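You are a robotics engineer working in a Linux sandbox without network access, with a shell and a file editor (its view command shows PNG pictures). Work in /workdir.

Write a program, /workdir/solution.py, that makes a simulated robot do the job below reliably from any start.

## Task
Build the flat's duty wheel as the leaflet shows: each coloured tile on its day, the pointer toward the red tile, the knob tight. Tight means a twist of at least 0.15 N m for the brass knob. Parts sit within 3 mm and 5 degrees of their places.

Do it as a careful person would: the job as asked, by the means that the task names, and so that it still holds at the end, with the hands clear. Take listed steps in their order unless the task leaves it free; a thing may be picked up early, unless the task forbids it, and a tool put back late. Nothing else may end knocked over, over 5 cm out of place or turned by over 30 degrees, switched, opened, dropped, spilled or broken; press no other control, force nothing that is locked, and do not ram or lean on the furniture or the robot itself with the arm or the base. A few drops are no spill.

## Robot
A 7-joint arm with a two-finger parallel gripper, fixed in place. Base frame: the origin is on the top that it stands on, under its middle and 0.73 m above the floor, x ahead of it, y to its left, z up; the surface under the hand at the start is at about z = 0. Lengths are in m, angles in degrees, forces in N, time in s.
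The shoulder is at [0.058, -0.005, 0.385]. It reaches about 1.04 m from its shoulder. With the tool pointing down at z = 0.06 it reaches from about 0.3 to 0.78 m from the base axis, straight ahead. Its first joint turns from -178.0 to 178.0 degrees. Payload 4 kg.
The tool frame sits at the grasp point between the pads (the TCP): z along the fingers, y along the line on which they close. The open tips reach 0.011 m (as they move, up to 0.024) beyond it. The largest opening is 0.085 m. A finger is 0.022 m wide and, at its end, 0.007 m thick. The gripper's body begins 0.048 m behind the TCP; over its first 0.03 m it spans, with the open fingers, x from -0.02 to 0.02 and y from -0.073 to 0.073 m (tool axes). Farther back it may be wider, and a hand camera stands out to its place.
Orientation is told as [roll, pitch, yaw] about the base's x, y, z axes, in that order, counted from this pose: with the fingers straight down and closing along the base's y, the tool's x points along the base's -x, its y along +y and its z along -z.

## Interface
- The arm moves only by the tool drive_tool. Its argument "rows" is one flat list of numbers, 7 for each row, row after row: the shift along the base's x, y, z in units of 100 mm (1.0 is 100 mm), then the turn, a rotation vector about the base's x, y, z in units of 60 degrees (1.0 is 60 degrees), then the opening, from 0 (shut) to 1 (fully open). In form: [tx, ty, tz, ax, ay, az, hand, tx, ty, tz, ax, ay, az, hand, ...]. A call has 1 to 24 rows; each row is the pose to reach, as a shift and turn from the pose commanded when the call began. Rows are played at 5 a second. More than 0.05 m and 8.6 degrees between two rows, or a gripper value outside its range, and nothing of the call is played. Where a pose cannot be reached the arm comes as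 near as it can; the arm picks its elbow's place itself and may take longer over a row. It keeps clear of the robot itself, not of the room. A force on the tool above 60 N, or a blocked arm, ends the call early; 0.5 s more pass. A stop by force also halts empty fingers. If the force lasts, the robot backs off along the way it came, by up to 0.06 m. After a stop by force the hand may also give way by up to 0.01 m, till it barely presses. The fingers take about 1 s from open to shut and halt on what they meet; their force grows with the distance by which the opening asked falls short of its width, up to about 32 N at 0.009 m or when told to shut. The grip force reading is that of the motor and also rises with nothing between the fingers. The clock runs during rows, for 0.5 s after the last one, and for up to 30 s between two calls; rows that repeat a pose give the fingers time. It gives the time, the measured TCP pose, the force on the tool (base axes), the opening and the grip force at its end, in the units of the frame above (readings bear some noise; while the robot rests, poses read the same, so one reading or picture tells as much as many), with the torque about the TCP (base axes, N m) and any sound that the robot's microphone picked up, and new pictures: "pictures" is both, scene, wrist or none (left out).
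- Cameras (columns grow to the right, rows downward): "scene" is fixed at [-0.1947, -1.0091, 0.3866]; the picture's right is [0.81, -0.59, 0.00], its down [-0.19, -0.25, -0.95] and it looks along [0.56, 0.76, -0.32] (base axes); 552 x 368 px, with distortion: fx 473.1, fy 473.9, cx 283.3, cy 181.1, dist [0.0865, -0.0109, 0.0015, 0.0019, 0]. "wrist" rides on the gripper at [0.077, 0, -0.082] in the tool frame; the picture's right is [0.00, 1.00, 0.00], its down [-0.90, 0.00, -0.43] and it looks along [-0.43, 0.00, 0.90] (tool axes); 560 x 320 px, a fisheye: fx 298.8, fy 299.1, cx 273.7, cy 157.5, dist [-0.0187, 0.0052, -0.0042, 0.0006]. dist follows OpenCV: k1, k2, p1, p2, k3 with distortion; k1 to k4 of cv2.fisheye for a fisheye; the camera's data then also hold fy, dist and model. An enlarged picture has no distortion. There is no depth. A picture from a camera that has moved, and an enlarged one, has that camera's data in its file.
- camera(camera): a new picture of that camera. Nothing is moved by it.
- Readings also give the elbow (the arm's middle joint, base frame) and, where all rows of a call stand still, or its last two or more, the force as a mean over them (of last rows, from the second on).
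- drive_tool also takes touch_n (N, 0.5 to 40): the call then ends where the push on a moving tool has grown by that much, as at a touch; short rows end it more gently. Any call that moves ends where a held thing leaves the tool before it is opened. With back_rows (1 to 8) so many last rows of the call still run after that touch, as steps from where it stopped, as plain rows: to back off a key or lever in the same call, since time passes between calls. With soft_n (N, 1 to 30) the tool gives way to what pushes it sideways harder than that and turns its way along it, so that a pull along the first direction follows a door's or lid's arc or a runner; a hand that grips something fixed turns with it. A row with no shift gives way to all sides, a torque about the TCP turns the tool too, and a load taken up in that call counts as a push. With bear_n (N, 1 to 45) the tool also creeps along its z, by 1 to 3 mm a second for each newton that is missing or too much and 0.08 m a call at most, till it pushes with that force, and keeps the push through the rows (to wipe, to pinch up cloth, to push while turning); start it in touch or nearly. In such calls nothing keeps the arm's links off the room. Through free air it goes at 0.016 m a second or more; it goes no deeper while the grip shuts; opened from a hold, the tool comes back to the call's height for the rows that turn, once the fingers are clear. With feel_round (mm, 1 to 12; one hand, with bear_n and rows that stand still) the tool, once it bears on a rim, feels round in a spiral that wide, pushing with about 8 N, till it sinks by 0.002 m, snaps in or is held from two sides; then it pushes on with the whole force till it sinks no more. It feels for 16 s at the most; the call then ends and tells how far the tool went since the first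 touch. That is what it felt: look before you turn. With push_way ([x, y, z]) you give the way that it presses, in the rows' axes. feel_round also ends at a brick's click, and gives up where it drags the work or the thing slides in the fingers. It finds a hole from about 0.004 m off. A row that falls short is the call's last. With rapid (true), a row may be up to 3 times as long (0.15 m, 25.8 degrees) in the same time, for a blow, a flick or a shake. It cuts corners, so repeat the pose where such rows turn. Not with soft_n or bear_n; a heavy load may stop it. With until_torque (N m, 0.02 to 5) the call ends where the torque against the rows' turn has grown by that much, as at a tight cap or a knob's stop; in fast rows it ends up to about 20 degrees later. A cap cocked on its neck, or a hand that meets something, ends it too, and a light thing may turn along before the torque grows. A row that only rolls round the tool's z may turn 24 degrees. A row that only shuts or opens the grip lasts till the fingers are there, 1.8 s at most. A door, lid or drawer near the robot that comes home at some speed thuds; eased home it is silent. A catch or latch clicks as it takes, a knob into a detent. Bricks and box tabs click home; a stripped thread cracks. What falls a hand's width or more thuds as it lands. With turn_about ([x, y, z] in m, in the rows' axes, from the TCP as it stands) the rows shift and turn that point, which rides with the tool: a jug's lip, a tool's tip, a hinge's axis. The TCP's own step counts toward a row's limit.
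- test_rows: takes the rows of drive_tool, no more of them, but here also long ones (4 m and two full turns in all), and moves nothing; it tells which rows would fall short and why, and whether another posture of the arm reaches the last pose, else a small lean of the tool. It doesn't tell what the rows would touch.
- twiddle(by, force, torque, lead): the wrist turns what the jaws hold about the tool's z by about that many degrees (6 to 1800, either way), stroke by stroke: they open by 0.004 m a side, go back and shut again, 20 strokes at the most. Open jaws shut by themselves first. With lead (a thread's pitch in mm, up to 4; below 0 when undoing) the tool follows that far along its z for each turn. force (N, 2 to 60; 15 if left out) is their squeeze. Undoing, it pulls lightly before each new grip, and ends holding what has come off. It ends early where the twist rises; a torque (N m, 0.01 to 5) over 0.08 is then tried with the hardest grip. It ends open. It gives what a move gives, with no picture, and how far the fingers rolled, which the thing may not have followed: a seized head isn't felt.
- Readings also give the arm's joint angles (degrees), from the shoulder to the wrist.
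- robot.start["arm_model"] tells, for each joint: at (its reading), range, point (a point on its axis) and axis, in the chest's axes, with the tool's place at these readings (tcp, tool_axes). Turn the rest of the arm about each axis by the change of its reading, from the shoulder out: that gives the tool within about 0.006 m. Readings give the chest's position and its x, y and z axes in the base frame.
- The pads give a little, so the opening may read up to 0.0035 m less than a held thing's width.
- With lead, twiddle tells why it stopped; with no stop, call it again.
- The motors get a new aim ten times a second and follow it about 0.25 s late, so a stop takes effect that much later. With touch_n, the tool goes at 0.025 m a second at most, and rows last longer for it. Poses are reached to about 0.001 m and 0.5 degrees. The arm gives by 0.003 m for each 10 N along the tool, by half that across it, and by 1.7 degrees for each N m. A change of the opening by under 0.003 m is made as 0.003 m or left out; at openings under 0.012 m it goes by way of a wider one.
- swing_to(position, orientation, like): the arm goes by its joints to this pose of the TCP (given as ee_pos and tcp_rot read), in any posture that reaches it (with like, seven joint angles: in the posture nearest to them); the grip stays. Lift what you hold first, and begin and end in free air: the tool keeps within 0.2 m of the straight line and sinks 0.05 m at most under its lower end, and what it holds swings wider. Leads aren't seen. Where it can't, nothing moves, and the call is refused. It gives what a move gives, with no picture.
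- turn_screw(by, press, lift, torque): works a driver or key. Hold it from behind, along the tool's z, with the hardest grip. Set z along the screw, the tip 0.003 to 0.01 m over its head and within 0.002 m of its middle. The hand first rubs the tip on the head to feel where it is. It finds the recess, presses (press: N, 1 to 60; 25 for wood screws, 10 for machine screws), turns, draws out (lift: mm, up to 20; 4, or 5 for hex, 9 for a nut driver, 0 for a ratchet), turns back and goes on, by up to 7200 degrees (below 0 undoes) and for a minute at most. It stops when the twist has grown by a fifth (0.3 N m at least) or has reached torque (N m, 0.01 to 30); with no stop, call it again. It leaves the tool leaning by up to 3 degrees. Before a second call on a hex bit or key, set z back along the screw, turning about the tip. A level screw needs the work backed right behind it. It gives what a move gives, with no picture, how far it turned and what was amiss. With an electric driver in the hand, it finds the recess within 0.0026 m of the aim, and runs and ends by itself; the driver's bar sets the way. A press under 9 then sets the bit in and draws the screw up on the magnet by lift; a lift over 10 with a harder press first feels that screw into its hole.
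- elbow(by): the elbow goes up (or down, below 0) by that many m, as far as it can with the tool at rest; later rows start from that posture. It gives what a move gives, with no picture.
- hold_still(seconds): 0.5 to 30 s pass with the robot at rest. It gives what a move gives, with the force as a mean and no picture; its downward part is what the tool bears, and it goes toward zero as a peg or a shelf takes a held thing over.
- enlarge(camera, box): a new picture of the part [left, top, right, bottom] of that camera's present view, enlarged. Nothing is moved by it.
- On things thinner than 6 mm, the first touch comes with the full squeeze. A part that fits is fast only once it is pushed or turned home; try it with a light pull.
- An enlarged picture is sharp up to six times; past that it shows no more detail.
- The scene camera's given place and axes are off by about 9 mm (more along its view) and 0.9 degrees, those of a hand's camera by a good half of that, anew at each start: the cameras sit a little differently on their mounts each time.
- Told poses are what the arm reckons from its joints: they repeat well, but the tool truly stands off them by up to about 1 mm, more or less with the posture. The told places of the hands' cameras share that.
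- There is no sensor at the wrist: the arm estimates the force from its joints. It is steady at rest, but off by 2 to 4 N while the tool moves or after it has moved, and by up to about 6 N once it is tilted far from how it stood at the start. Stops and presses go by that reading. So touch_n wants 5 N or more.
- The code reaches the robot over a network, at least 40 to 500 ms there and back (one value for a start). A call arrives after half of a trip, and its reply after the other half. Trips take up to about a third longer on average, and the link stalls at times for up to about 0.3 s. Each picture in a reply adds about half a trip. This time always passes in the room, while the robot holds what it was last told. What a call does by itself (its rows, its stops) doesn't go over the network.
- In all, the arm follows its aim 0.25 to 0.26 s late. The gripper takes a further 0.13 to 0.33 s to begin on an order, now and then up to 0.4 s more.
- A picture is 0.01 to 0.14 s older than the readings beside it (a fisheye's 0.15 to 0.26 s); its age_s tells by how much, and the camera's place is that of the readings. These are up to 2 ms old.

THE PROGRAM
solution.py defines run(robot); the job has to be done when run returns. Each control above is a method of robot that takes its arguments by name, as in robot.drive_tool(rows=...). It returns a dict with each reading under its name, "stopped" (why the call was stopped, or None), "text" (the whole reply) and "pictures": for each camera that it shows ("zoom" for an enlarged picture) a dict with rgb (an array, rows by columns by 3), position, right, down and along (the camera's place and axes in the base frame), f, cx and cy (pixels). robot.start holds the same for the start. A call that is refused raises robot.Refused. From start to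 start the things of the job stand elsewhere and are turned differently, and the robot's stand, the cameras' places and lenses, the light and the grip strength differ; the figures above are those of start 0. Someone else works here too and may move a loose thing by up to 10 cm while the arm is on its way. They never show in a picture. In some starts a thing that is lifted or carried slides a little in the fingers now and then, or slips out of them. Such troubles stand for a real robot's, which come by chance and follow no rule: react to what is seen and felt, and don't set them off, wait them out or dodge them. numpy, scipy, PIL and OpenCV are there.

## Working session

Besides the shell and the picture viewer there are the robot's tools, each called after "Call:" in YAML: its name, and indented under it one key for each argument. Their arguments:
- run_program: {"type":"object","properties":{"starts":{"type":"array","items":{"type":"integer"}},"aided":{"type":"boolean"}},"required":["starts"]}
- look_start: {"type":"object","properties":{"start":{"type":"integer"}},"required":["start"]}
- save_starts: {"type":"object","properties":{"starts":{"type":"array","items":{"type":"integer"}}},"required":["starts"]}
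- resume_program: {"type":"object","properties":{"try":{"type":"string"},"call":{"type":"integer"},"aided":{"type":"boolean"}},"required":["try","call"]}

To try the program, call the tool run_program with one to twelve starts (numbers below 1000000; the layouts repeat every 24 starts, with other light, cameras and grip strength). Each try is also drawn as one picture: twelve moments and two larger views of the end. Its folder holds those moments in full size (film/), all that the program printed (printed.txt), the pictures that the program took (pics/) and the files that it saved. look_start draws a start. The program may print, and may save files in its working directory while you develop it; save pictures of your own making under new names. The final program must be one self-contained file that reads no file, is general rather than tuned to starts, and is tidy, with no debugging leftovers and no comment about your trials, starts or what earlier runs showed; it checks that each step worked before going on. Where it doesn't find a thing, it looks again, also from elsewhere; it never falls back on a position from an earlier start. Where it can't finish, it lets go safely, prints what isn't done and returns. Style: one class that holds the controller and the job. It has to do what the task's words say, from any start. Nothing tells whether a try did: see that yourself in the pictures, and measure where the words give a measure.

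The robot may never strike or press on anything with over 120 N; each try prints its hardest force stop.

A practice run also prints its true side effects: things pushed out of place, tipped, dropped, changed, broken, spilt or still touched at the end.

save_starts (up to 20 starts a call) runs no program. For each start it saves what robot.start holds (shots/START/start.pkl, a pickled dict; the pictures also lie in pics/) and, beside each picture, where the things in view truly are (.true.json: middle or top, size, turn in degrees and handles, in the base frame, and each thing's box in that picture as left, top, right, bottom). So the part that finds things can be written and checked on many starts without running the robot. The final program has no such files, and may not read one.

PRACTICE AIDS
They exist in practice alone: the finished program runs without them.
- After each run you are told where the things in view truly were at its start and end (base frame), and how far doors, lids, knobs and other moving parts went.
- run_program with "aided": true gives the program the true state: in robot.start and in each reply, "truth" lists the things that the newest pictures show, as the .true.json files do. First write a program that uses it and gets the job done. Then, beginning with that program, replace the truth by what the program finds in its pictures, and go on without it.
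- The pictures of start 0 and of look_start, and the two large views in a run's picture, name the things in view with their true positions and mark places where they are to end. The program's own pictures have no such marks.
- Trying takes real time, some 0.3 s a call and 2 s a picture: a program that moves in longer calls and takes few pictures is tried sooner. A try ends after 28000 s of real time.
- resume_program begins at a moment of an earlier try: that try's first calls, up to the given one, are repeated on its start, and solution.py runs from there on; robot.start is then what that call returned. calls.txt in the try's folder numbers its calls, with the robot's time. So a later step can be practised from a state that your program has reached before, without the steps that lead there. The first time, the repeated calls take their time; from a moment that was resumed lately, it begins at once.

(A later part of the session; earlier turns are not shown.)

```bash
cd /workdir && wc -l p1.py p2.py && cat build.sh
```

```text
  492 p1.py
  706 p2.py
 1198 total
#!/bin/bash
cd /workdir; if [ "$1" = final ]; then cat p1.py p2.py > solution.py; else cat p1.py p2.py dbg.py $1 > solution.py; fi; python3 -c "import solution"
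```

```bash
cd /workdir && cat p1.py
```

```text
"""Builds the duty wheel: seven tiles on their days, then collar, pointer and knob.

Things are found by fitting their edges to pictures of the wrist camera, whose mounting is
first calibrated on the wheel. Poses are 4 x 4 matrices in the base frame; m, degrees and N.
"""
from functools import lru_cache
from itertools import product
from types import SimpleNamespace

import cv2
import numpy as np
from scipy.optimize import least_squares
from scipy.spatial.transform import Rotation

# ---------------------------------------------------------------- poses and solids


def shift(x=0.0, y=0.0, z=0.0):
    pose = np.eye(4)
    pose[:3, 3] = x, y, z
    return pose


def spin(x=0.0, y=0.0, z=0.0):
    """The turn by a rotation vector in degrees."""
    pose = np.eye(4)
    pose[:3, :3] = cv2.Rodrigues(np.radians(np.array([x, y, z], float)))[0]
    return pose


def nudge(step):
    """The pose of six numbers: a shift and a rotation vector."""
    return shift(*step[:3]) @ spin(*step[3:])


def inverse(pose):
    return np.linalg.inv(pose)


def place(pose, points):
    return np.asarray(points) @ pose[:3, :3].T + pose[:3, 3]


def rotation_vector(pose):
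    return Rotation.from_matrix(pose[:3, :3]).as_rotvec(degrees=True)


def numbers(pose):
    return np.r_[pose[:3, 3], rotation_vector(pose)]


def apart(a, b):
    """The distance and the angle between two poses."""
    return np.linalg.norm(a[:3, 3] - b[:3, 3]), np.linalg.norm(rotation_vector(inverse(a) @ b))


def close(a, b, distance, angle):
    return bool(np.all(np.less(apart(a, b), (distance, angle))))


def wrap(angle):
    return (angle + 180) % 360 - 180


def bearing(vector):
    return np.degrees(np.arctan2(vector[1], vector[0]))


def slant(pose):
    """The angle between a pose's z and straight up."""
    return np.degrees(np.arccos(np.clip(pose[2, 2], -1, 1)))


def tipped(angle, toward):
    """The turn that tips straight up by an angle toward a bearing."""
    return spin(z=toward) @ spin(y=angle) @ spin(z=-toward)


def turned(pose, turn):
    """A pose turned on the spot about the base's axes."""
    result = pose.copy()
    result[:3, :3] = turn[:3, :3] @ pose[:3, :3]
    return result


def level(pose):
    """A pose tipped upright by the shortest way."""
    return turned(pose, tipped(-slant(pose), bearing(pose[:2, 2])))


def arc(radius, count, first=0.0, last=None, centre=(0.0, 0.0)):
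    angles = np.radians(np.linspace(first, 360 if last is None else last, count, endpoint=last is not None))
    return np.c_[np.cos(angles), np.sin(angles)] * radius + centre


def prism(outline, low, high):
    """A convex solid over an anticlockwise outline: the points p with normals @ p <= limits."""
    outline = np.array(outline, float)
    sides = np.roll(outline, -1, 0) - outline
    outward = np.c_[sides[:, 1], -sides[:, 0]] / np.linalg.norm(sides, axis=1)[:, None]
    normals = np.vstack([np.c_[outward, np.zeros(len(sides))], [[0, 0, 1], [0, 0, -1]]])
    limits = np.r_[(outward * outline).sum(1), high, -low]
    return SimpleNamespace(outline=outline, low=low, high=high, normals=normals, limits=limits)


def block(xs, ys, zs):
    (x0, x1), (y0, y1) = sorted(xs), sorted(ys)
    return prism([(x0, y0), (x1, y0), (x1, y1), (x0, y1)], min(zs), max(zs))


def trace(line, z, spacing, closed=True):
    """Evenly spread points along a level polygon, each with its direction: rows of six."""
    line = np.vstack([line, line[:1]]) if closed else np.array(line)
    steps = np.diff(line, axis=0)
    lengths = np.linalg.norm(steps, axis=1)
    ends = np.cumsum(lengths)
    count = max(8, int(ends[-1] / spacing))
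    along = (np.arange(count) + 0.5) * ends[-1] / count
    side = np.searchsorted(ends, along)
    ways = steps[side] / lengths[side, None]
    points = line[side + 1] - ways * (ends[side] - along)[:, None]
    return np.c_[points, np.full(count, z), ways, np.zeros(count)]


def shell(solid, spacing):
    """Points all over a solid's sides."""
    ring = np.vstack([trace(solid.outline, 0, spacing)[:, :2], solid.outline])
    heights = np.linspace(solid.low, solid.high, int((solid.high - solid.low) / spacing) + 2)
    return np.vstack([np.c_[ring, np.full(len(ring), z)] for z in heights])


def gap(points, pose, solid):
    """How far the nearest of some points stays out of a solid (below 0: inside it)."""
    return (place(inverse(pose), points) @ solid.normals.T - solid.limits).max(1).min()


def hidden(points, eye, pose, solid):
    """Which points a solid hides from an eye."""
    back = inverse(pose)
    points = place(back, points)
    rays = place(back, eye) - points
    rays /= np.linalg.norm(rays, axis=1)[:, None]
    room, rate = solid.limits - points @ solid.normals.T, rays @ solid.normals.T
    reach = room / np.where(abs(rate) < 1e-9, 1e-9, rate)
    enters = np.where(rate <= -1e-9, reach, 0).max(1).clip(0)
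    leaves = np.where(rate > -1e-9, reach, np.inf).min(1)
    return leaves - enters > 0.001


def shape(solids, holes=(), spacing=0.003, **facts):
    """A thing of stacked prisms with holes right through; the last prism is its top."""
    top = solids[-1]
    lines = [trace(s.outline, z, spacing) for s in solids for z in (s.low, s.high)]
    lines += [trace(hole, z, spacing / 2) for hole in holes for z in (0.0, top.high)]
    ring = trace(top.outline, top.high, 0.005)[:, :3]
    middle = np.r_[(top.outline.max(0) + top.outline.min(0)) / 2, top.high / 2]
    centre = ring.mean(0)
    return SimpleNamespace(solids=solids, edges=np.vstack(lines), spacing=spacing, height=top.high, middle=middle,
                           radius=np.linalg.norm(ring - middle, axis=1).max(),
                           face=np.vstack([centre + (ring - centre) * part for part in (0.5, 0.85)]), **facts)


# ---------------------------------------------------------------- the kit

# A part's origin is under the place where it is gripped, and the jaws close along its y; band is
# how low the fingertips go on it and where the middle of their hold is; doubt is the least tilt
# that one picture of it tells for sure; tilts are those at which it may come to lie.
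# A tile's y points away from the stud; the pointer's x is its tip; the wheel's x is Monday.
TILE_RADIUS, POINTER_HOLE = 0.070, -0.006
TILE = shape([prism(np.vstack([[(-0.0202, -0.026), (0.0202, -0.026)],
                               arc(0.096, 9, 64.85, 115.15, (0, -TILE_RADIUS))]), 0, 0.015)],
             [arc(0.0036, 16, centre=(x, -0.004)) for x in (-0.018, 0.018)],
             width=0.052, band=(0.003, 0.009), doubt=2.5, round=False, tilts=(0, 15, 30))
COLLAR = shape([prism(arc(0.020, 36), 0, 0.018)], [arc(0.0065, 24)],
               width=0.040, band=(0.003, 0.012), doubt=2.5, round=True, tilts=(0, 15, 30, 45, 60, 90))
POINTER = shape([prism([(-0.0294, -0.0138), (0.0215, -0.0138), (0.0513, 0), (0.0215, 0.0138), (-0.0294, 0.0138)],
                       0, 0.010)], [arc(0.00475, 20, centre=(POINTER_HOLE, 0))],
                width=0.028, band=(0.002, 0.007), doubt=6.5, round=False, tilts=(0, 15, 30))
KNOB = shape([prism(arc(0.011, 24), 0, 0.012), prism(arc(0.0156, 36), 0.012, 0.0247)], spacing=0.002,
             width=0.032, band=(0.009, 0.019), doubt=5, round=True, tilts=(0, 15, 30, 45, 68, 90, 180))

WHEEL_RADIUS, WHEEL_HEIGHT, MAT_HEIGHT, PIN_HEIGHT, STUD_HEIGHT = 0.120, 0.018, 0.008, 0.0125, 0.039
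DISC = prism(arc(WHEEL_RADIUS, 96), -WHEEL_HEIGHT, 0)
HANGER = prism([(0.118, -0.0195), (0.140, -0.017), (0.147, -0.010), (0.147, 0.010), (0.140, 0.017), (0.118, 0.0195)],
               -WHEEL_HEIGHT, -0.004)
STUD, PIN = prism(arc(0.004, 8), 0, STUD_HEIGHT), prism(arc(0.003, 6), -PIN_HEIGHT, 0)
MAT = block((-0.165, 0.165), (-0.42, 0.42), (-1, -WHEEL_HEIGHT))
LEAFLET = prism([(0, 0), (0.2, 0), (0.132, 0.265)], -0.21, 0.21)

# The leaflet's steps in their order: the tiles go clockwise from Monday, which is at the hanger.
COLOURS = ("red", "blue", "white", "green", "orange", "purple", "yellow")
HUES = dict(red=3, orange=22, yellow=53, green=115, blue=219, purple=285)
SHAPES = {**{colour: TILE for colour in COLOURS}, "collar": COLLAR, "pointer": POINTER, "knob": KNOB}
SEATS = {**{colour: spin(z=-day * 360 / 7) @ shift(x=TILE_RADIUS) @ spin(z=-90) for day, colour in enumerate(COLOURS)},
         "collar": shift(), "pointer": shift(-POINTER_HOLE, 0, COLLAR.height),
         "knob": shift(z=COLLAR.height + POINTER.height)}
PINS = {colour: place(SEATS[colour], [(x, -0.004, PIN_HEIGHT) for x in (-0.018, 0.018)]) for colour in COLOURS}


def wheel_shape(tiles=()):
    """The wheel's edges while these tiles are on it."""
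    lines = [trace(DISC.outline, z, 0.006) for z in (DISC.low, DISC.high)]
    lines += [trace(HANGER.outline, HANGER.high, 0.004, closed=False), trace(arc(0.003, 16), STUD_HEIGHT, 0.001)]
    for colour in COLOURS:
        if colour in tiles:
            top = TILE.edges[TILE.edges[:, 2] > 0][::3]
            lines.append(np.c_[place(SEATS[colour], top[:, :3]), top[:, 3:] @ SEATS[colour][:3, :3].T])
        else:
            lines += [trace(arc(0.0017, 16, centre=pin[:2]), PIN_HEIGHT, 0.002) for pin in PINS[colour]]
    return SimpleNamespace(solids=[DISC], edges=np.vstack(lines), spacing=0.006, height=0.0, middle=np.zeros(3),
                           radius=0.15)


# ---------------------------------------------------------------- pictures


def make_view(picture, mount):
    """A picture with its camera; mount is how the camera truly stands off its told pose."""
    told = shift(*picture["position"])
    told[:3, :3] = Rotation.from_matrix(np.c_[picture["right"], picture["down"], picture["along"]]).as_matrix()
    return SimpleNamespace(rgb=np.asarray(picture["rgb"], np.float32), told=told, pose=told @ mount, blockers=[],
                           focal=np.array([picture["f"], picture.get("fy", picture["f"])]),
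                           centre=np.array([picture["cx"], picture["cy"]]),
                           fisheye=picture["dist"] if picture.get("model") == "fisheye" else None)


def project(view, points):
    seen = place(inverse(view.pose), points)
    if view.fisheye is None:
        return seen[..., :2] / np.maximum(seen[..., 2:], 1e-3) * view.focal + view.centre
    off = np.maximum(np.linalg.norm(seen[..., :2], axis=-1, keepdims=True), 1e-9)
    angle = np.arctan2(off, seen[..., 2:])
    bent = angle * np.polyval([*view.fisheye[::-1], 1], np.minimum(angle, 1.3) ** 2)
    return seen[..., :2] / off * bent * view.focal + view.centre


def rays(view, pixels):
    """The directions, in the base frame, of pixels of a view without distortion."""
    flat = (pixels - view.centre) / view.focal
    return np.concatenate([flat, np.ones(flat.shape[:-1] + (1,))], -1) @ view.pose[:3, :3].T


def at_height(view, pixel, z):
    eye, ray = view.pose[:3, 3], rays(view, np.asarray(pixel, float))
    return eye + ray * (z - eye[2]) / ray[2]


def within(view, pixels, border=2):
    return ((pixels >= border) & (pixels < np.array(view.rgb.shape[1::-1]) - 1 - border)).all(-1)


def sample(image, pixels):
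    grid = np.asarray(pixels, np.float32).reshape(-1, pixels.shape[-2], 2)
    values = cv2.remap(image, grid, None, cv2.INTER_LINEAR, borderMode=cv2.BORDER_REPLICATE)
    return values.reshape(pixels.shape[:-1] + image.shape[2:])


def reframe(view, target, half, scale, overhead=False):
    """The square round a point at so many m a pixel: seen straight on, or as a plan at its height."""
    eye = view.pose[:3, 3]
    way = target - eye
    off = np.degrees(np.arctan2(np.hypot(way[0], way[1]), -way[2]))
    pose = shift(*eye) @ tipped(0 if overhead else -off, bearing(way)) @ spin(x=180)
    depth = way @ pose[:3, 2]
    size = 2 * int(half / scale) + 1
    new = SimpleNamespace(pose=pose, focal=np.full(2, depth / scale), centre=np.zeros(2), fisheye=None,
                          blockers=view.blockers)
    new.centre = size // 2 - project(new, target)
    pixels = project(view, eye + rays(new, np.dstack(np.meshgrid(np.arange(size), np.arange(size)))))
    shrink = view.focal[0] * scale / np.linalg.norm(way)
    new.rgb = sample(cv2.GaussianBlur(view.rgb, (0, 0), max(0.3, 0.4 * shrink)), pixels)
    new.known = cv2.erode(within(view, pixels).astype(np.float32), np.ones((3, 3)))
    return new


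def contrasts(view):
    """For each pixel the tensor (xx, xy, yy) of how fast brightness and colour change there."""
    if not hasattr(view, "tensor"):
        tones = np.log(cv2.GaussianBlur(view.rgb, (0, 0), 0.8) + 12)
        tones = cv2.transform(tones, np.array([[0.33, 0.33, 0.33], [1.5, -1.5, 0], [0.75, 0.75, -1.5]]))
        gx, gy = (cv2.Sobel(tones, cv2.CV_32F, dx, 1 - dx, scale=1 / 8) for dx in (1, 0))
        view.tensor = np.dstack([(gx * gx).sum(2), (gx * gy).sum(2), (gy * gy).sum(2)])
    return view.tensor


def saturated(contrast):
    return contrast ** 2 / (contrast ** 2 + 0.025 ** 2)


def edge_field(view, blur):
    """For each pixel of a reframed view its edge: the normal at twice its angle, as long as it is clear."""
    xx, xy, yy = np.moveaxis(contrasts(view), 2, 0)
    strength = np.sqrt(np.hypot(xx - yy, 2 * xy))
    crest = strength / (cv2.dilate(strength, np.ones((3, 3))) + 1e-6)
    field = np.dstack([xx - yy, 2 * xy]) * (view.known * saturated(strength) * crest ** 2 / (xx + yy + 1e-9))[..., None]
    return cv2.GaussianBlur(field, (0, 0), blur)


def visible_edges(view, thing, pose, outline=True):
    """The edge points of a thing that a view shows: in its frame, as pixels, and their normals."""
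    eye = view.pose[:3, 3]
    own_eye = place(inverse(pose), eye)
    edges = [thing.edges]
    for solid in thing.solids if outline else ():
        facing = (solid.normals @ own_eye > solid.limits)[:-2]
        edges += [[[*corner, z, 0, 0, 1]] for corner in solid.outline[facing != np.roll(facing, 1)]
                  for z in np.arange(solid.low + 0.002, solid.high - 0.001, thing.spacing)]
    edges = np.vstack(edges)
    points = place(pose, edges[:, :3])
    pixels = project(view, points)
    ways = project(view, points + edges[:, 3:] @ pose[:3, :3].T * 1e-4) - pixels
    lengths = np.linalg.norm(ways, axis=1)
    shown = within(view, pixels) & (lengths > 0.25 * lengths.max())
    for where, solid in [(pose, solid) for solid in thing.solids] + view.blockers:
        shown[shown] = ~hidden(points[shown], eye, where, solid)
    return edges[shown, :3], pixels[shown], ways[shown, ::-1] * [1, -1] / lengths[shown, None]


def match(field, pixels, normals):
    """How well edge points match an edge field at each shift, and the shift of the first score."""
    corner = pixels.min(0).astype(int)
    cells = np.round(pixels - corner).astype(int)
    template = np.zeros((*(cells.max(0)[::-1] + 1), 2), np.float32)
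    doubled = np.c_[normals[:, 0] ** 2 - normals[:, 1] ** 2, 2 * normals[:, 0] * normals[:, 1]]
    np.add.at(template, (cells[:, 1], cells[:, 0]), doubled / len(cells))
    return cv2.matchTemplate(field, template, cv2.TM_CCORR), -corner


def nearby_edges(view, pixels, normals, reach):
    """Along each normal, the offsets and the clearness of the picture's four best edges."""
    steps = np.arange(-np.ceil(reach) - 1, np.ceil(reach) + 1.1, 0.5)
    line = pixels[:, None] + steps[:, None] * normals[:, None]
    sideways = normals[:, None, ::-1] * [1.5, -1.5]
    xx, xy, yy = np.moveaxis(sum(sample(contrasts(view), line + k * sideways) for k in (-1, 0, 1)) / 3, 2, 0)
    nx, ny = normals[:, :1], normals[:, 1:]
    across = xx * nx * nx + 2 * xy * nx * ny + yy * ny * ny
    profile = np.sqrt(np.maximum(across - 2 * (xx + yy - across), 0))
    before, here, after = profile[:, :-4], profile[:, 2:-2], profile[:, 4:]
    peaks = np.where((here > profile[:, 1:-3]) & (here >= profile[:, 3:-1]), here, 0)
    offsets = steps[2:-2] + np.clip((after - before) / (2 * (2 * here - before - after) + 1e-9), -0.5, 0.5)
    best = np.argsort(-peaks, 1)[:, :4]
    peaks = np.take_along_axis(peaks, best, 1)
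    return np.take_along_axis(offsets, best, 1), saturated(peaks) * np.sqrt(peaks / (peaks[:, :1] + 1e-9))


def refine(view, thing, pose, freedom, reach=0.002):
    """Draws a pose onto the picture's edges; gives the share of its edges found there, and the pose.

    freedom: how far it may go along and about the thing's own axes, as six standard deviations.
    """
    start, freedom = pose, np.array(freedom, float)
    per_metre = view.focal[0] / np.linalg.norm(place(pose, thing.middle) - view.pose[:3, 3])
    finest = max(0.9, 0.0003 * per_metre)
    probes = np.array([1e-4, 1e-4, 1e-4, 0.1, 0.1, 0.1])
    score = 0.0
    for spread in np.geomspace(max(reach * per_metre, finest), finest, 4):
        points, pixels, normals = visible_edges(view, thing, pose)
        if len(points) < 20:
            return 0.0, pose
        offsets, clearness = nearby_edges(view, pixels, normals, 2.5 * spread)

        def moved(trial):
            return ((project(view, place(trial, points)) - pixels) * normals).sum(1)

        slopes = np.array([moved(pose @ nudge(probe)) for probe in np.diag(probes)]).T / probes * freedom
        for _ in range(5):
            errors = offsets - moved(pose)[:, None]
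            likeness = clearness * np.exp(-0.5 * (errors / spread) ** 2)
            weights = likeness / (likeness.sum(1, keepdims=True) + 0.15) / spread ** 2
            gone = numbers(inverse(start) @ pose) / freedom
            step = np.linalg.solve(slopes.T * weights.sum(1) @ slopes + np.eye(6),
                                   slopes.T @ (weights * errors).sum(1) - gone)
            pose = pose @ nudge(step * freedom)
        score = likeness.max(1).mean()
    return score, pose


def locate(view, thing, guesses, reach, freedom, tries=4, bias=0.004, colour=None):
    """The best fit of a thing near some guessed poses, which are first slid over the picture.

    bias: what each degree of tilt from the first guess costs a fit.
    colour: a part's name; the guesses are then slid only to where the picture has its colour.
    """
    def merit(score, pose):
        return score - bias * min(25, slant(inverse(guesses[0]) @ pose))

    scale = thing.radius / (50 if reach < 0.05 else 22)
    patch = reframe(view, place(guesses[0], thing.middle), 1.3 * thing.radius + reach, scale)
    field, slid = edge_field(patch, 1.0), []
    allowed = np.hypot(*np.indices(field.shape[:2]) - len(field) // 2) * scale <= reach
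    if colour:
        allowed &= cv2.GaussianBlur(np.float32(has_colour(colour, patch.rgb)), (0, 0), 6) > 0.35
    for guess in guesses:
        _, pixels, normals = visible_edges(patch, thing, guess)
        if len(pixels) >= 20:
            scores, first = match(field, pixels, normals)
            middle = place(guess, thing.middle)
            first = first + project(patch, middle)
            scores *= np.roll(allowed, -np.round(first).astype(int), (1, 0))[:scores.shape[0], :scores.shape[1]]
            _, score, _, best = cv2.minMaxLoc(scores)
            if score > 0:
                pose = shift(*at_height(patch, first + best, middle[2]) - middle) @ guess
                slid.append((merit(score, pose), first + best, pose))
    if not slid:
        return 0.0, guesses[0]
    merits, spots, poses = map(np.array, zip(*slid))
    # Each better guess at the same spot costs a little, so that other spots get their try too.
    rivals = ((np.linalg.norm(spots[:, None] - spots, axis=2) < 12) & (merits[:, None] < merits)).sum(1)
    chosen = poses[np.argsort(0.03 * rivals - merits)[:tries]]
    return max((refine(view, thing, pose, freedom, 2 * scale) for pose in chosen), key=lambda fit: merit(*fit))


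def scan(view, thing, centre, half, scale, yaws, count):
    """The poses, best first, at which the outline of an upright thing at the centre's height may be seen."""
    top = np.r_[centre[:2], centre[2] + thing.height]
    plan = reframe(view, top, half, scale, overhead=True)
    field = edge_field(plan, 0.8)
    edges = thing.edges[abs(thing.edges[:, 2] - thing.height) < 1e-6]
    best, best_yaw = np.zeros((2, *field.shape[:2]), np.float32)
    for yaw in yaws:
        pose = shift(*centre) @ spin(z=yaw)
        ways = edges[:, 3:] @ pose[:3, :3].T
        scores, first = match(field, project(plan, place(pose, edges[:, :3])), ways[:, 1::-1])
        column, row = first + len(field) // 2
        window = np.s_[row:row + scores.shape[0], column:column + scores.shape[1]]
        best_yaw[window][scores > best[window]] = yaw
        best[window] = np.maximum(best[window], scores)
    found = []
    for _ in range(count):
        _, score, _, pixel = cv2.minMaxLoc(best)
        spot = at_height(plan, pixel, top[2])
        found.append((score, shift(spot[0], spot[1], centre[2]) @ spin(z=best_yaw[pixel[::-1]])))
        cv2.circle(best, pixel, int(0.6 * thing.radius / scale), 0, -1)
    return found


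def solve_mount(sights, marks, guess):
    """From views and their pixels of a level thing's marks: the pixels missed, the camera's mount, the thing's pose."""
    spread = np.array([0.008] * 3 + [0.7] * 3 + [0.05, 0.05, 0.0007, 0.1, 0.1, 5])

    def misses(values):
        points = place(guess @ nudge(values[6:]), marks)
        for view, _ in sights:
            view.pose = view.told @ nudge(values[:6])
        return np.ravel([project(view, points) - pixels for view, pixels in sights])

    fit = least_squares(lambda scaled: np.r_[misses(scaled * spread) * 2 / np.sqrt(len(marks)), scaled], np.zeros(12))
    values = fit.x * spread
    return np.sqrt(np.mean(misses(values) ** 2)), nudge(values[:6]), guess @ nudge(values[6:])


def has_colour(name, rgb):
    """Which pixels have the colour of a part."""
    hue, saturation, value = np.moveaxis(cv2.cvtColor(np.float32(rgb / 255), cv2.COLOR_RGB2HSV), 2, 0)
    if name == "collar":
        return (8 < hue) & (hue < 28) & (saturation > 0.12) & (value < 0.75)
    if name == "knob":
        return (15 < hue) & (hue < 60) & (saturation > 0.45)
    if name == "pointer":
        return (saturation < 0.35) & (value < 0.65)
    # The lamps give white a warm tint.
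    white = abs(saturation * np.exp(1j * np.radians(hue - 38)) - 0.07) < 0.165
    if name == "white":
        return white
    return ~white & (abs(wrap(hue - HUES[name])) <= np.min([abs(wrap(hue - other)) for other in HUES.values()], 0))


def name_of(view, thing, pose):
    """The name of a part of this shape and of the colour seen there, or None if the kit has none."""
    points = thing.face if slant(pose) < 45 else (thing.face + thing.middle) / 2
    rgb = np.median(sample(view.rgb, project(view, place(pose, points))), 0)[None, None]
    return next((name for name in SHAPES if SHAPES[name] is thing and has_colour(name, rgb).all()), None)


def find_leaflet(view, guess):
    """How clearly, and at which pose near a guess, the border of the leaflet's white sheet is seen."""
    paper = cv2.GaussianBlur(view.rgb.min(2), (0, 0), 1)
    slope = LEAFLET.outline[2] / np.linalg.norm(LEAFLET.outline[2])

    def border(inset):
        spots = [(inset, across) for across in np.linspace(-0.2, 0.2, 15)]
        spots += [(up, side * (LEAFLET.high - inset)) for up in np.linspace(0.01, 0.2, 8) for side in (1, -1)]
        return np.array([(up * slope[0], across, up * slope[1]) for up, across in spots])

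    steps = np.arange(-0.25, 0.25, 0.008)
    grid, fits = np.array(list(product(steps, steps, [0])))[:, None], []
    for yaw in range(-40, 41, 2):
        pose = guess @ spin(z=yaw)
        inner, outer = (sample(paper, project(view, place(pose, border(inset)) + grid)) for inset in (0.008, -0.008))
        scores = np.tanh((inner - outer) / 60).mean(1)
        fits.append((scores.max(), shift(*grid[scores.argmax(), 0]) @ pose @ spin(x=90)))
    return max(fits, key=lambda fit: fit[0])
```

```bash
cd /workdir && sed -n 1,360p p2.py
```

```text
# ---------------------------------------------------------------- the arm

# The hand's frame sits at the TCP, with z up the hand and x toward the camera.
SHOULDER, WRIST, WIDEST = np.array([0.06, 0.0, 0.385]), np.array([0, 0, 0.3095]), 0.085
PEDESTAL = [block((-0.2, 0.125), (-0.125, 0.215), (0.075, 0.11)), prism(arc(0.12, 24), 0, 0.012),
            prism(arc(0.085, 16), 0, 0.075), prism(arc(0.055, 12, centre=SHOULDER[:2]), 0.11, 0.45)]
TABLE = block((-2, 2), (-2, 2), (-1, 0))
HAND_BODY = np.vstack([shell(solid, 0.012) for solid in (
    block((-0.02, 0.02), (-0.073, 0.073), (0.048, 0.11)), block((-0.06, 0.105), (-0.035, 0.035), (0.08, 0.14)),
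    block((0, 0.085), (-0.052, 0.052), (0.14, 0.2)), prism(arc(0.047, 12), 0.09, 0.36))])


def fingertip(opening):
    """How far the fingers reach beyond the TCP."""
    return np.sqrt(0.0571 ** 2 - (opening / 2 - 0.0049) ** 2) - 0.032


def fingers(opening):
    tip, inner = -fingertip(opening), opening / 2
    pieces = (0.011, 0.0075, 0, 0.038), (0.0135, 0.016, 0.012, 0.038), (0.0195, 0.028, 0.038, 0.07)
    return [block((-half, half), (side * inner, side * (inner + thick)), (tip + low, tip + high))
            for side in (1, -1) for half, thick, low, high in pieces]


@lru_cache
def hand_points(opening):
    return np.vstack([HAND_BODY] + [shell(solid, 0.004 if solid.low < 0 else 0.01) for solid in fingers(opening)])


def azimuth(point):
    return bearing(point[:2] - SHOULDER[:2])


def twist(hand):
    """How far the camera is turned away from the arm's outward direction: about the last joint's angle."""
    return wrap(bearing(level(hand)[:, 0]) - azimuth(hand[:3, 3]))


def in_reach(hand):
    wrist = place(hand, WRIST) - SHOULDER
    return np.hypot(wrist[0], wrist[1]) > 0.25 and np.linalg.norm(wrist) < 0.71 and slant(hand) < 62


def route(start, goal, last_joint, stride):
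    """The poses of a way that sweeps round the shoulder and leaves the wrist unwound."""
    def coordinates(hand):
        way = azimuth(hand[:3, 3])
        lean = rotation_vector(tipped(slant(hand), bearing(hand[:2, 2]) - way))
        return np.r_[np.linalg.norm(hand[:2, 3] - SHOULDER[:2]), hand[2, 3], way, lean[:2], twist(hand)]

    def pose(radius, z, way, roll, pitch, turn):
        return shift(*SHOULDER[:2]) @ spin(z=way) @ shift(radius, 0, z) @ spin(roll, pitch) @ spin(z=turn)

    first, last = coordinates(start), coordinates(goal)
    first[5] = last_joint + wrap(first[5] - last_joint)
    if abs(wrap(last[5] - first[5])) < 15:
        last[5] = first[5] + wrap(last[5] - first[5])
    probes = [pose(*values) for values in np.linspace(first, last, 11)]
    steps = np.array([apart(a, b) for a, b in zip(probes, probes[1:])]) / (stride, min(7.5, 400 * stride))
    return [pose(*values) for values in np.linspace(first, last, int(10 * steps.max()) + 2)[1:]]


def clear(points, hands, obstacles):
    """Whether points that ride with the hand keep their margin from all obstacles at these poses."""
    for hand in hands:
        cloud = place(hand, points)
        for pose, solid, margin in obstacles:
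            low = cloud[cloud[:, 2] < solid_top(pose, solid) + margin]
            if len(low) and gap(low, pose, solid) < margin:
                return False
    return True


def solid_top(pose, solid):
    return (solid.outline @ pose[2, :2]).max() + max(solid.low * pose[2, 2], solid.high * pose[2, 2]) + pose[2, 3]


# ---------------------------------------------------------------- the job

ORDER = (*COLOURS, "collar", "pointer", "knob")
HOVER, TRAVEL_HEIGHT, STICK_HEIGHT = 0.075, 0.11, 0.01
THREAD_PITCH, THREAD_LENGTH, TIGHT = 0.00125, 0.0075, 0.25

# How far a fit may go along and about a thing's own axes.
LYING = (0.005, 0.005, 0.005, 5, 5, 5)
HELD = (0.004, 0.001, 0.003, 2, 5, 1)
UNTILTED = (0.004, 0.004, 0.002, 0.1, 0.1, 3)
SEATED = (0.0005, 0.0005, 0.003, 0.3, 0.3, 3)
STANDING = (0.005, 0.005, 0.0005, 0.15, 0.15, 3)
UNCALIBRATED = (0.01, 0.01, 0.01, 1, 1, 3)

# Where a part that catches on its pins or on the stud is tried, from where they were seen.
ASIDES = [(0, 0), *arc(0.001, 6)[[0, 3, 1, 4, 2, 5]], *arc(0.0019, 9)]

# Where to look for parts, from the wheel's middle: toward Monday and to its left.
SPOTS = ((-0.03, 0), (0, 0.27), (0, -0.27), (-0.17, 0.02), (-0.12, -0.36), (-0.1, 0.25), (0.12, 0.42), (0.12, -0.4),
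         (-0.25, -0.15), (0.2, 0.15), (0.2, -0.15))


class WheelBuilder:
    def __init__(self, robot):
        self.robot = robot
        self.note(robot.start)
        self.jaws = WIDEST
        self.lens = make_view(robot.start["pictures"]["wrist"], np.eye(4))
        self.camera = inverse(self.hand) @ self.lens.told
        self.mount = np.eye(4)
        self.wheel = self.mat = self.leaflet = self.sticks = None
        self.loose = {}  # the poses of the parts that lie about
        self.seated = []  # the parts that are on the wheel
        self.held = self.grip = self.origin = None  # the part in the hand, its pose there, and where it lay
        self.missed = []  # the poses of the hand at grasps that came to nothing

    # ------------------------------------------------------------ moving

    def note(self, reading, aim=None):
        """Takes in a reading. The arm lands a little off each time, so its aim is only drawn toward it."""
        self.reading = reading
        self.hand = shift(*reading["ee_pos"])
        self.hand[:3, :3] = Rotation.from_euler("xyz", reading["tcp_rot"], degrees=True).as_matrix() * [-1, -1, 1]
        self.aim = self.hand if aim is None else aim @ nudge(0.3 * numbers(inverse(aim) @ self.hand))

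    def route_to(self, goal, stride, start=None):
        return route(self.aim if start is None else start, goal, self.reading["joint angles"][6], stride)

    def play(self, poses, **options):
        """Drives through poses; tells whether the hand got to the last one unhindered."""
        for first in range(0, len(poses), 22):
            batch = poses[first:first + 22]
            rows = [[*(pose - self.aim)[:3, 3] / 0.1, *rotation_vector(pose @ inverse(self.aim)) / 60,
                     self.jaws / WIDEST] for pose in batch]
            self.note(self.robot.drive_tool(rows=np.ravel(rows).tolist(), **options), batch[-1])
            if self.reading["stopped"] or not close(self.hand, batch[-1], 0.008, 4):
                self.note(self.reading)
                return False
        return True

    def move(self, goal, stride=0.02, **options):
        return self.play(self.route_to(goal, stride) + [goal], **options)

    def rise_to(self, height):
        self.move(shift(z=max(0.0, height - self.aim[2, 3])) @ self.aim, 0.04)

    def riders(self):
        """Points of the hand and of what it holds, in the hand's frame."""
        if not self.held:
            return hand_points(self.jaws)
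        thing = SHAPES[self.held]
        return np.vstack([hand_points(thing.width), place(self.grip, thing.edges[:, :3])])

    def skimming(self, hand):
        """A pose of the hand, raised or lowered till it and its part just clear whatever may be under them."""
        cloud = place(hand, self.riders())
        hub = 0.07 if "pointer" in self.seated else 0.015
        stud, tiles = self.wheel[2, 3] + np.array([STUD_HEIGHT, TILE.height])
        ground = MAT_HEIGHT + (KNOB.height if self.loose else STICK_HEIGHT)
        tops = np.interp(np.linalg.norm(cloud[:, :2] - self.wheel[:2, 3], axis=1),
                         [hub, hub + 0.025, 0.135, 0.175], [stud, tiles, tiles, ground])
        return shift(z=(tops - cloud[:, 2]).max() + 0.007) @ hand

    def unwind(self):
        """Rises clear of everything and swings into the posture in which the wrist has its full range."""
        self.rise_to(0.4)
        way = azimuth(self.hand[:3, 3])
        spot = place(shift(*SHOULDER[:2]) @ spin(z=way), [0.38, 0, 0.4])
        self.note(self.robot.swing_to(position=spot.tolist(), orientation=[0, 0, wrap(way + 180)],
                                      like=[way, 20, 0, 85, 0, 75, 0]))

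    def travel(self, goal):
        """Goes to a pose, from a better posture if a joint runs out on the way; tells whether it got there."""
        bend, last_joint = self.reading["joint angles"][5:]
        if not self.held and abs(bend) > 25 and abs(wrap(last_joint - twist(self.hand))) > 90:
            self.unwind()
        poses = self.way_to(goal)
        if not poses or self.play(poses):
            return bool(poses)
        if self.reading["stopped"]:
            return False
        self.unwind()
        poses = self.way_to(goal)
        return bool(poses) and self.play(poses)

    def way_to(self, goal):
        """A way over the top of the parts, and higher where the leaflet or the pedestal is near; or None."""
        points, start = self.riders(), self.aim
        for margin, extra in product((0.012, 0.003), (0, 0.04, 0.1, 0.2)):
            if self.held:
                way = [shift(z=extra) @ self.skimming(pose) for pose in [start] + self.route_to(goal, 0.02)]
            else:
                high = max(TRAVEL_HEIGHT, min(start[2, 3], goal[2, 3])) + extra
                way = [end @ shift(z=max(0.0, high - end[2, 3]) / end[2, 2]) for end in (start, goal)]
            corners = [start, *way, goal]
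            poses = [pose for a, b in zip(corners, corners[1:]) if not close(a, b, 0.002, 0.5)
                     for pose in self.route_to(b, 0.03 if self.held else 0.044, a)]
            if clear(points, poses, self.furniture(margin)):
                return poses + [goal]
        return None

    def set_jaws(self, opening):
        self.jaws = min(opening, WIDEST)
        self.play([self.aim] * 2)

    def back_off(self, distance=HOVER):
        self.move(self.aim @ shift(z=distance))

    def holding(self):
        return abs(self.reading["opening"] - SHAPES[self.held].width) < 0.004

    # ------------------------------------------------------------ what is where

    def furniture(self, margin):
        things = [(np.eye(4), solid, margin) for solid in PEDESTAL]
        return things + ([] if self.leaflet is None else [(self.leaflet, LEAFLET, margin)])

    def parts(self, without=None):
        """The solids of the parts, wherever they are, with their poses."""
        poses = {**self.loose, **{name: self.wheel @ SEATS[name] for name in self.seated}}
        if self.held:
            poses[self.held] = self.hand @ self.grip
        return [(pose, solid) for name, pose in poses.items() if name != without for solid in SHAPES[name].solids]

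    def obstacles(self, without, margin=0.01):
        things = self.parts(without) + [(self.wheel, solid) for solid in (DISC, HANGER, STUD)]
        things += [(self.wheel @ shift(*pin), PIN) for pins in PINS.values() for pin in pins]
        ground = [(np.eye(4), TABLE, 0.001), (self.mat, MAT, 0.001)]
        return [(pose, solid, 0.002) for pose, solid in things] + ground + self.furniture(margin)

    # ------------------------------------------------------------ looking

    def look(self, target=None, radius=1.0):
        """A picture of the wrist camera: the whole one, or the part round a point enlarged."""
        if target is None:
            picture = self.robot.camera(camera="wrist")["pictures"]["wrist"]
        else:
            self.lens.pose = self.hand @ self.camera @ self.mount
            size = np.array(self.lens.rgb.shape[1::-1])
            half = int(np.clip(radius * self.lens.focal[0] / np.linalg.norm(target - self.lens.pose[:3, 3]),
                               size.min() / 7, size.min() / 2))
            middle = np.clip(project(self.lens, target), half, size - half).astype(int)
            picture = self.robot.enlarge(camera="wrist", box=[*(middle - half).tolist(), *(middle + half).tolist()])
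            picture = picture["pictures"]["zoom"]
        view = make_view(picture, self.mount)
        view.fixed = [(self.hand, solid) for solid in fingers(self.reading["opening"])]
        view.blockers = view.fixed = view.fixed + [thing[:2] for thing in self.furniture(0)]
        return view

    def look_from(self, target, distance, turn=0, off=8, roll=0):
        """Aims the camera at a point from so far, turned from outward, and as near as it can to off from plumb."""
        for angle in sorted(range(-25, 56, 3), key=lambda angle: abs(angle - off)):
            camera = (shift(*target) @ spin(z=azimuth(target) + turn) @ spin(y=angle) @ spin(x=roll)
                      @ shift(z=distance) @ spin(z=-90) @ spin(x=180))
            hand = camera @ inverse(self.camera)
            if in_reach(hand):
                self.jaws = WIDEST
                return self.travel(hand)
        return False

    def fit_wheel(self, view, yaws, reach, freedom=STANDING):
        view.blockers = view.fixed + self.parts()
        return locate(view, wheel_shape(self.seated), [self.wheel @ spin(z=yaw) for yaw in yaws], reach, freedom, 7)

    def fit_part(self, view, name, guesses, reach, freedom, **options):
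        view.blockers = view.fixed + self.parts(without=name)
        return locate(view, SHAPES[name], guesses, reach, freedom, **options)

    def fit_loose(self, view, name, guesses, reach, **options):
        """A fit of a part that lies about; it scores less where its colour or its place speaks against it."""
        thing = SHAPES[name]
        score, pose = self.fit_part(view, name, guesses, reach, LYING, **options)
        if (name_of(view, thing, pose) != name or not self.in_sight(view, thing, pose)
                or gap([place(pose, thing.middle)], self.wheel, DISC) < 0):
            return 0.0, pose
        return score - 0.1 * (gap(place(pose, thing.edges[:, :3]), self.mat, MAT) < -0.006), pose

    def fit_any_way(self, view, name, spot, reach):
        """The best fit of a part round a spot: flat, leaning or toppled, on the mat or on the wheel."""
        thing, eye, fits = SHAPES[name], view.pose[:3, 3], []
        middles = [eye + (spot - eye) * (eye[2] - z) / (eye[2] - spot[2]) for z in (0.022, 0.047)]
        for tilt in thing.tilts:
            count = 1 + int(np.sin(np.radians(tilt)) * (59 if thing.round else 16))
            guesses = [shift(*middle) @ tipped(tilt, 360 * way / count) @ spin(z=yaw) @ shift(*-thing.middle)
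                       for middle, way, yaw in product(middles, range(count), [0] if thing.round else range(0, 360, 8))]
            score, pose = self.fit_loose(view, name, guesses, reach, tries=8, bias=0, colour=name)
            fits.append((score - 0.002 * min(25, slant(pose)), pose))
        return max(fits, key=lambda fit: fit[0])

    def find_wheel(self):
        """Looks for the wheel from high up, then for its Monday from near."""
        height = MAT_HEIGHT + WHEEL_HEIGHT
        first = azimuth((self.hand if self.wheel is None else self.wheel)[:3, 3])
        for turn in (0, 40, -40, 80, -80, 20, -20):
            spot = place(shift(*SHOULDER[:2]) @ spin(z=wrap(first + turn)), [0.42, 0, height])
            if not self.look_from(spot, 0.48):
                continue
            score, pose = scan(self.look(), wheel_shape(), spot, 0.6, 0.004, [0], 1)[0]
            if score > 0.35 and self.look_from(pose[:3, 3], 0.3, off=15):
                self.wheel = pose
                score, pose = self.fit_wheel(self.look(pose[:3, 3]), np.arange(0, 360, 1.5), 0.03,
                                             UNCALIBRATED if self.mat is None else STANDING)
                if score > 0.55:
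                    self.wheel = level(pose)
                    return
        raise RuntimeError("the wheel was not found")

    def calibrate(self, swing):
        """Works out the camera's mounting and the wheel's pose from views all round; tells whether they agree."""
        views = [self.look(self.wheel[:3, 3], 0.15)
                 for turn, off, roll in ((-110, 10, 0), (-110, 40, 0), (0, 25, 18), (0, 25, -18), (110, 25, 0))
                 if self.look_from(self.wheel[:3, 3], 0.27, turn + swing, off, roll)]
        marks = wheel_shape().edges[::4, :3]
        for reach in (0.035, 0.01):
            fits = [(view, *self.fit_wheel(view, (0, -1.5, 1.5), reach, UNCALIBRATED)) for view in views]
            sights = [(view, project(view, place(pose, marks))) for view, score, pose in fits if score > 0.55]
            if len(sights) < 4:
                return False
            guess = shift(*self.wheel[:2, 3], MAT_HEIGHT + WHEEL_HEIGHT) @ spin(z=bearing(self.wheel[:, 0]))
            miss, mount, wheel = solve_mount(sights, marks, guess)
            if miss > 1.5:
                return False
            self.mount, self.wheel = mount, wheel
            for view in views:
                view.pose = view.told @ mount
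        return True

    def find_surroundings(self):
        """The mat lies under the wheel, and the leaflet stands behind Monday."""
        self.mat = self.wheel
        guess = self.wheel @ shift(0.2, 0, -self.wheel[2, 3])
        for aside in (0, 0.12, -0.12):
            target = place(self.wheel, [0.12, aside, 0])
            if self.look_from(target, 0.48, wrap(bearing(self.wheel[:, 0]) - azimuth(target)), off=0):
                score, pose = find_leaflet(self.look(), guess)
                if score > 0.55:
                    self.leaflet = pose
                    return
        raise RuntimeError("the leaflet was not found")

    def survey(self, spot, turn=0):
        """Looks round a spot from above and notes where the parts there lie."""
        if not self.look_from(spot, 0.48, turn):
            return
        view, found = self.look(spot), {}
        wanted = [name for name in ORDER if name not in self.seated]
        for thing, height, scale, least in ((TILE, MAT_HEIGHT, 0.0015, 0.62), (COLLAR, 0.005, 0.001, 0.5),
                                            (POINTER, 0.016, 0.0012, 0.6), (KNOB, MAT_HEIGHT, 0.001, 0.6)):
            if not any(SHAPES[name] is thing for name in wanted):
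                continue
            yaws = [0] if thing.round else range(0, 360, 6)
            for _, pose in scan(view, thing, np.r_[spot[:2], height], 0.3, scale, yaws, 10):
                score, pose = refine(view, thing, pose, LYING, 0.003)
                name = name_of(view, thing, pose)
                if name in wanted and score > max(least, found.get(name, [0])[0]) and self.in_sight(view, thing, pose):
                    found[name] = score, level(pose)
        for name, (score, pose) in found.items():
            if score > 0.7 or name not in self.loose:
                self.loose[name] = pose

    def hunt(self, name, spot, reach, turn=0):
```

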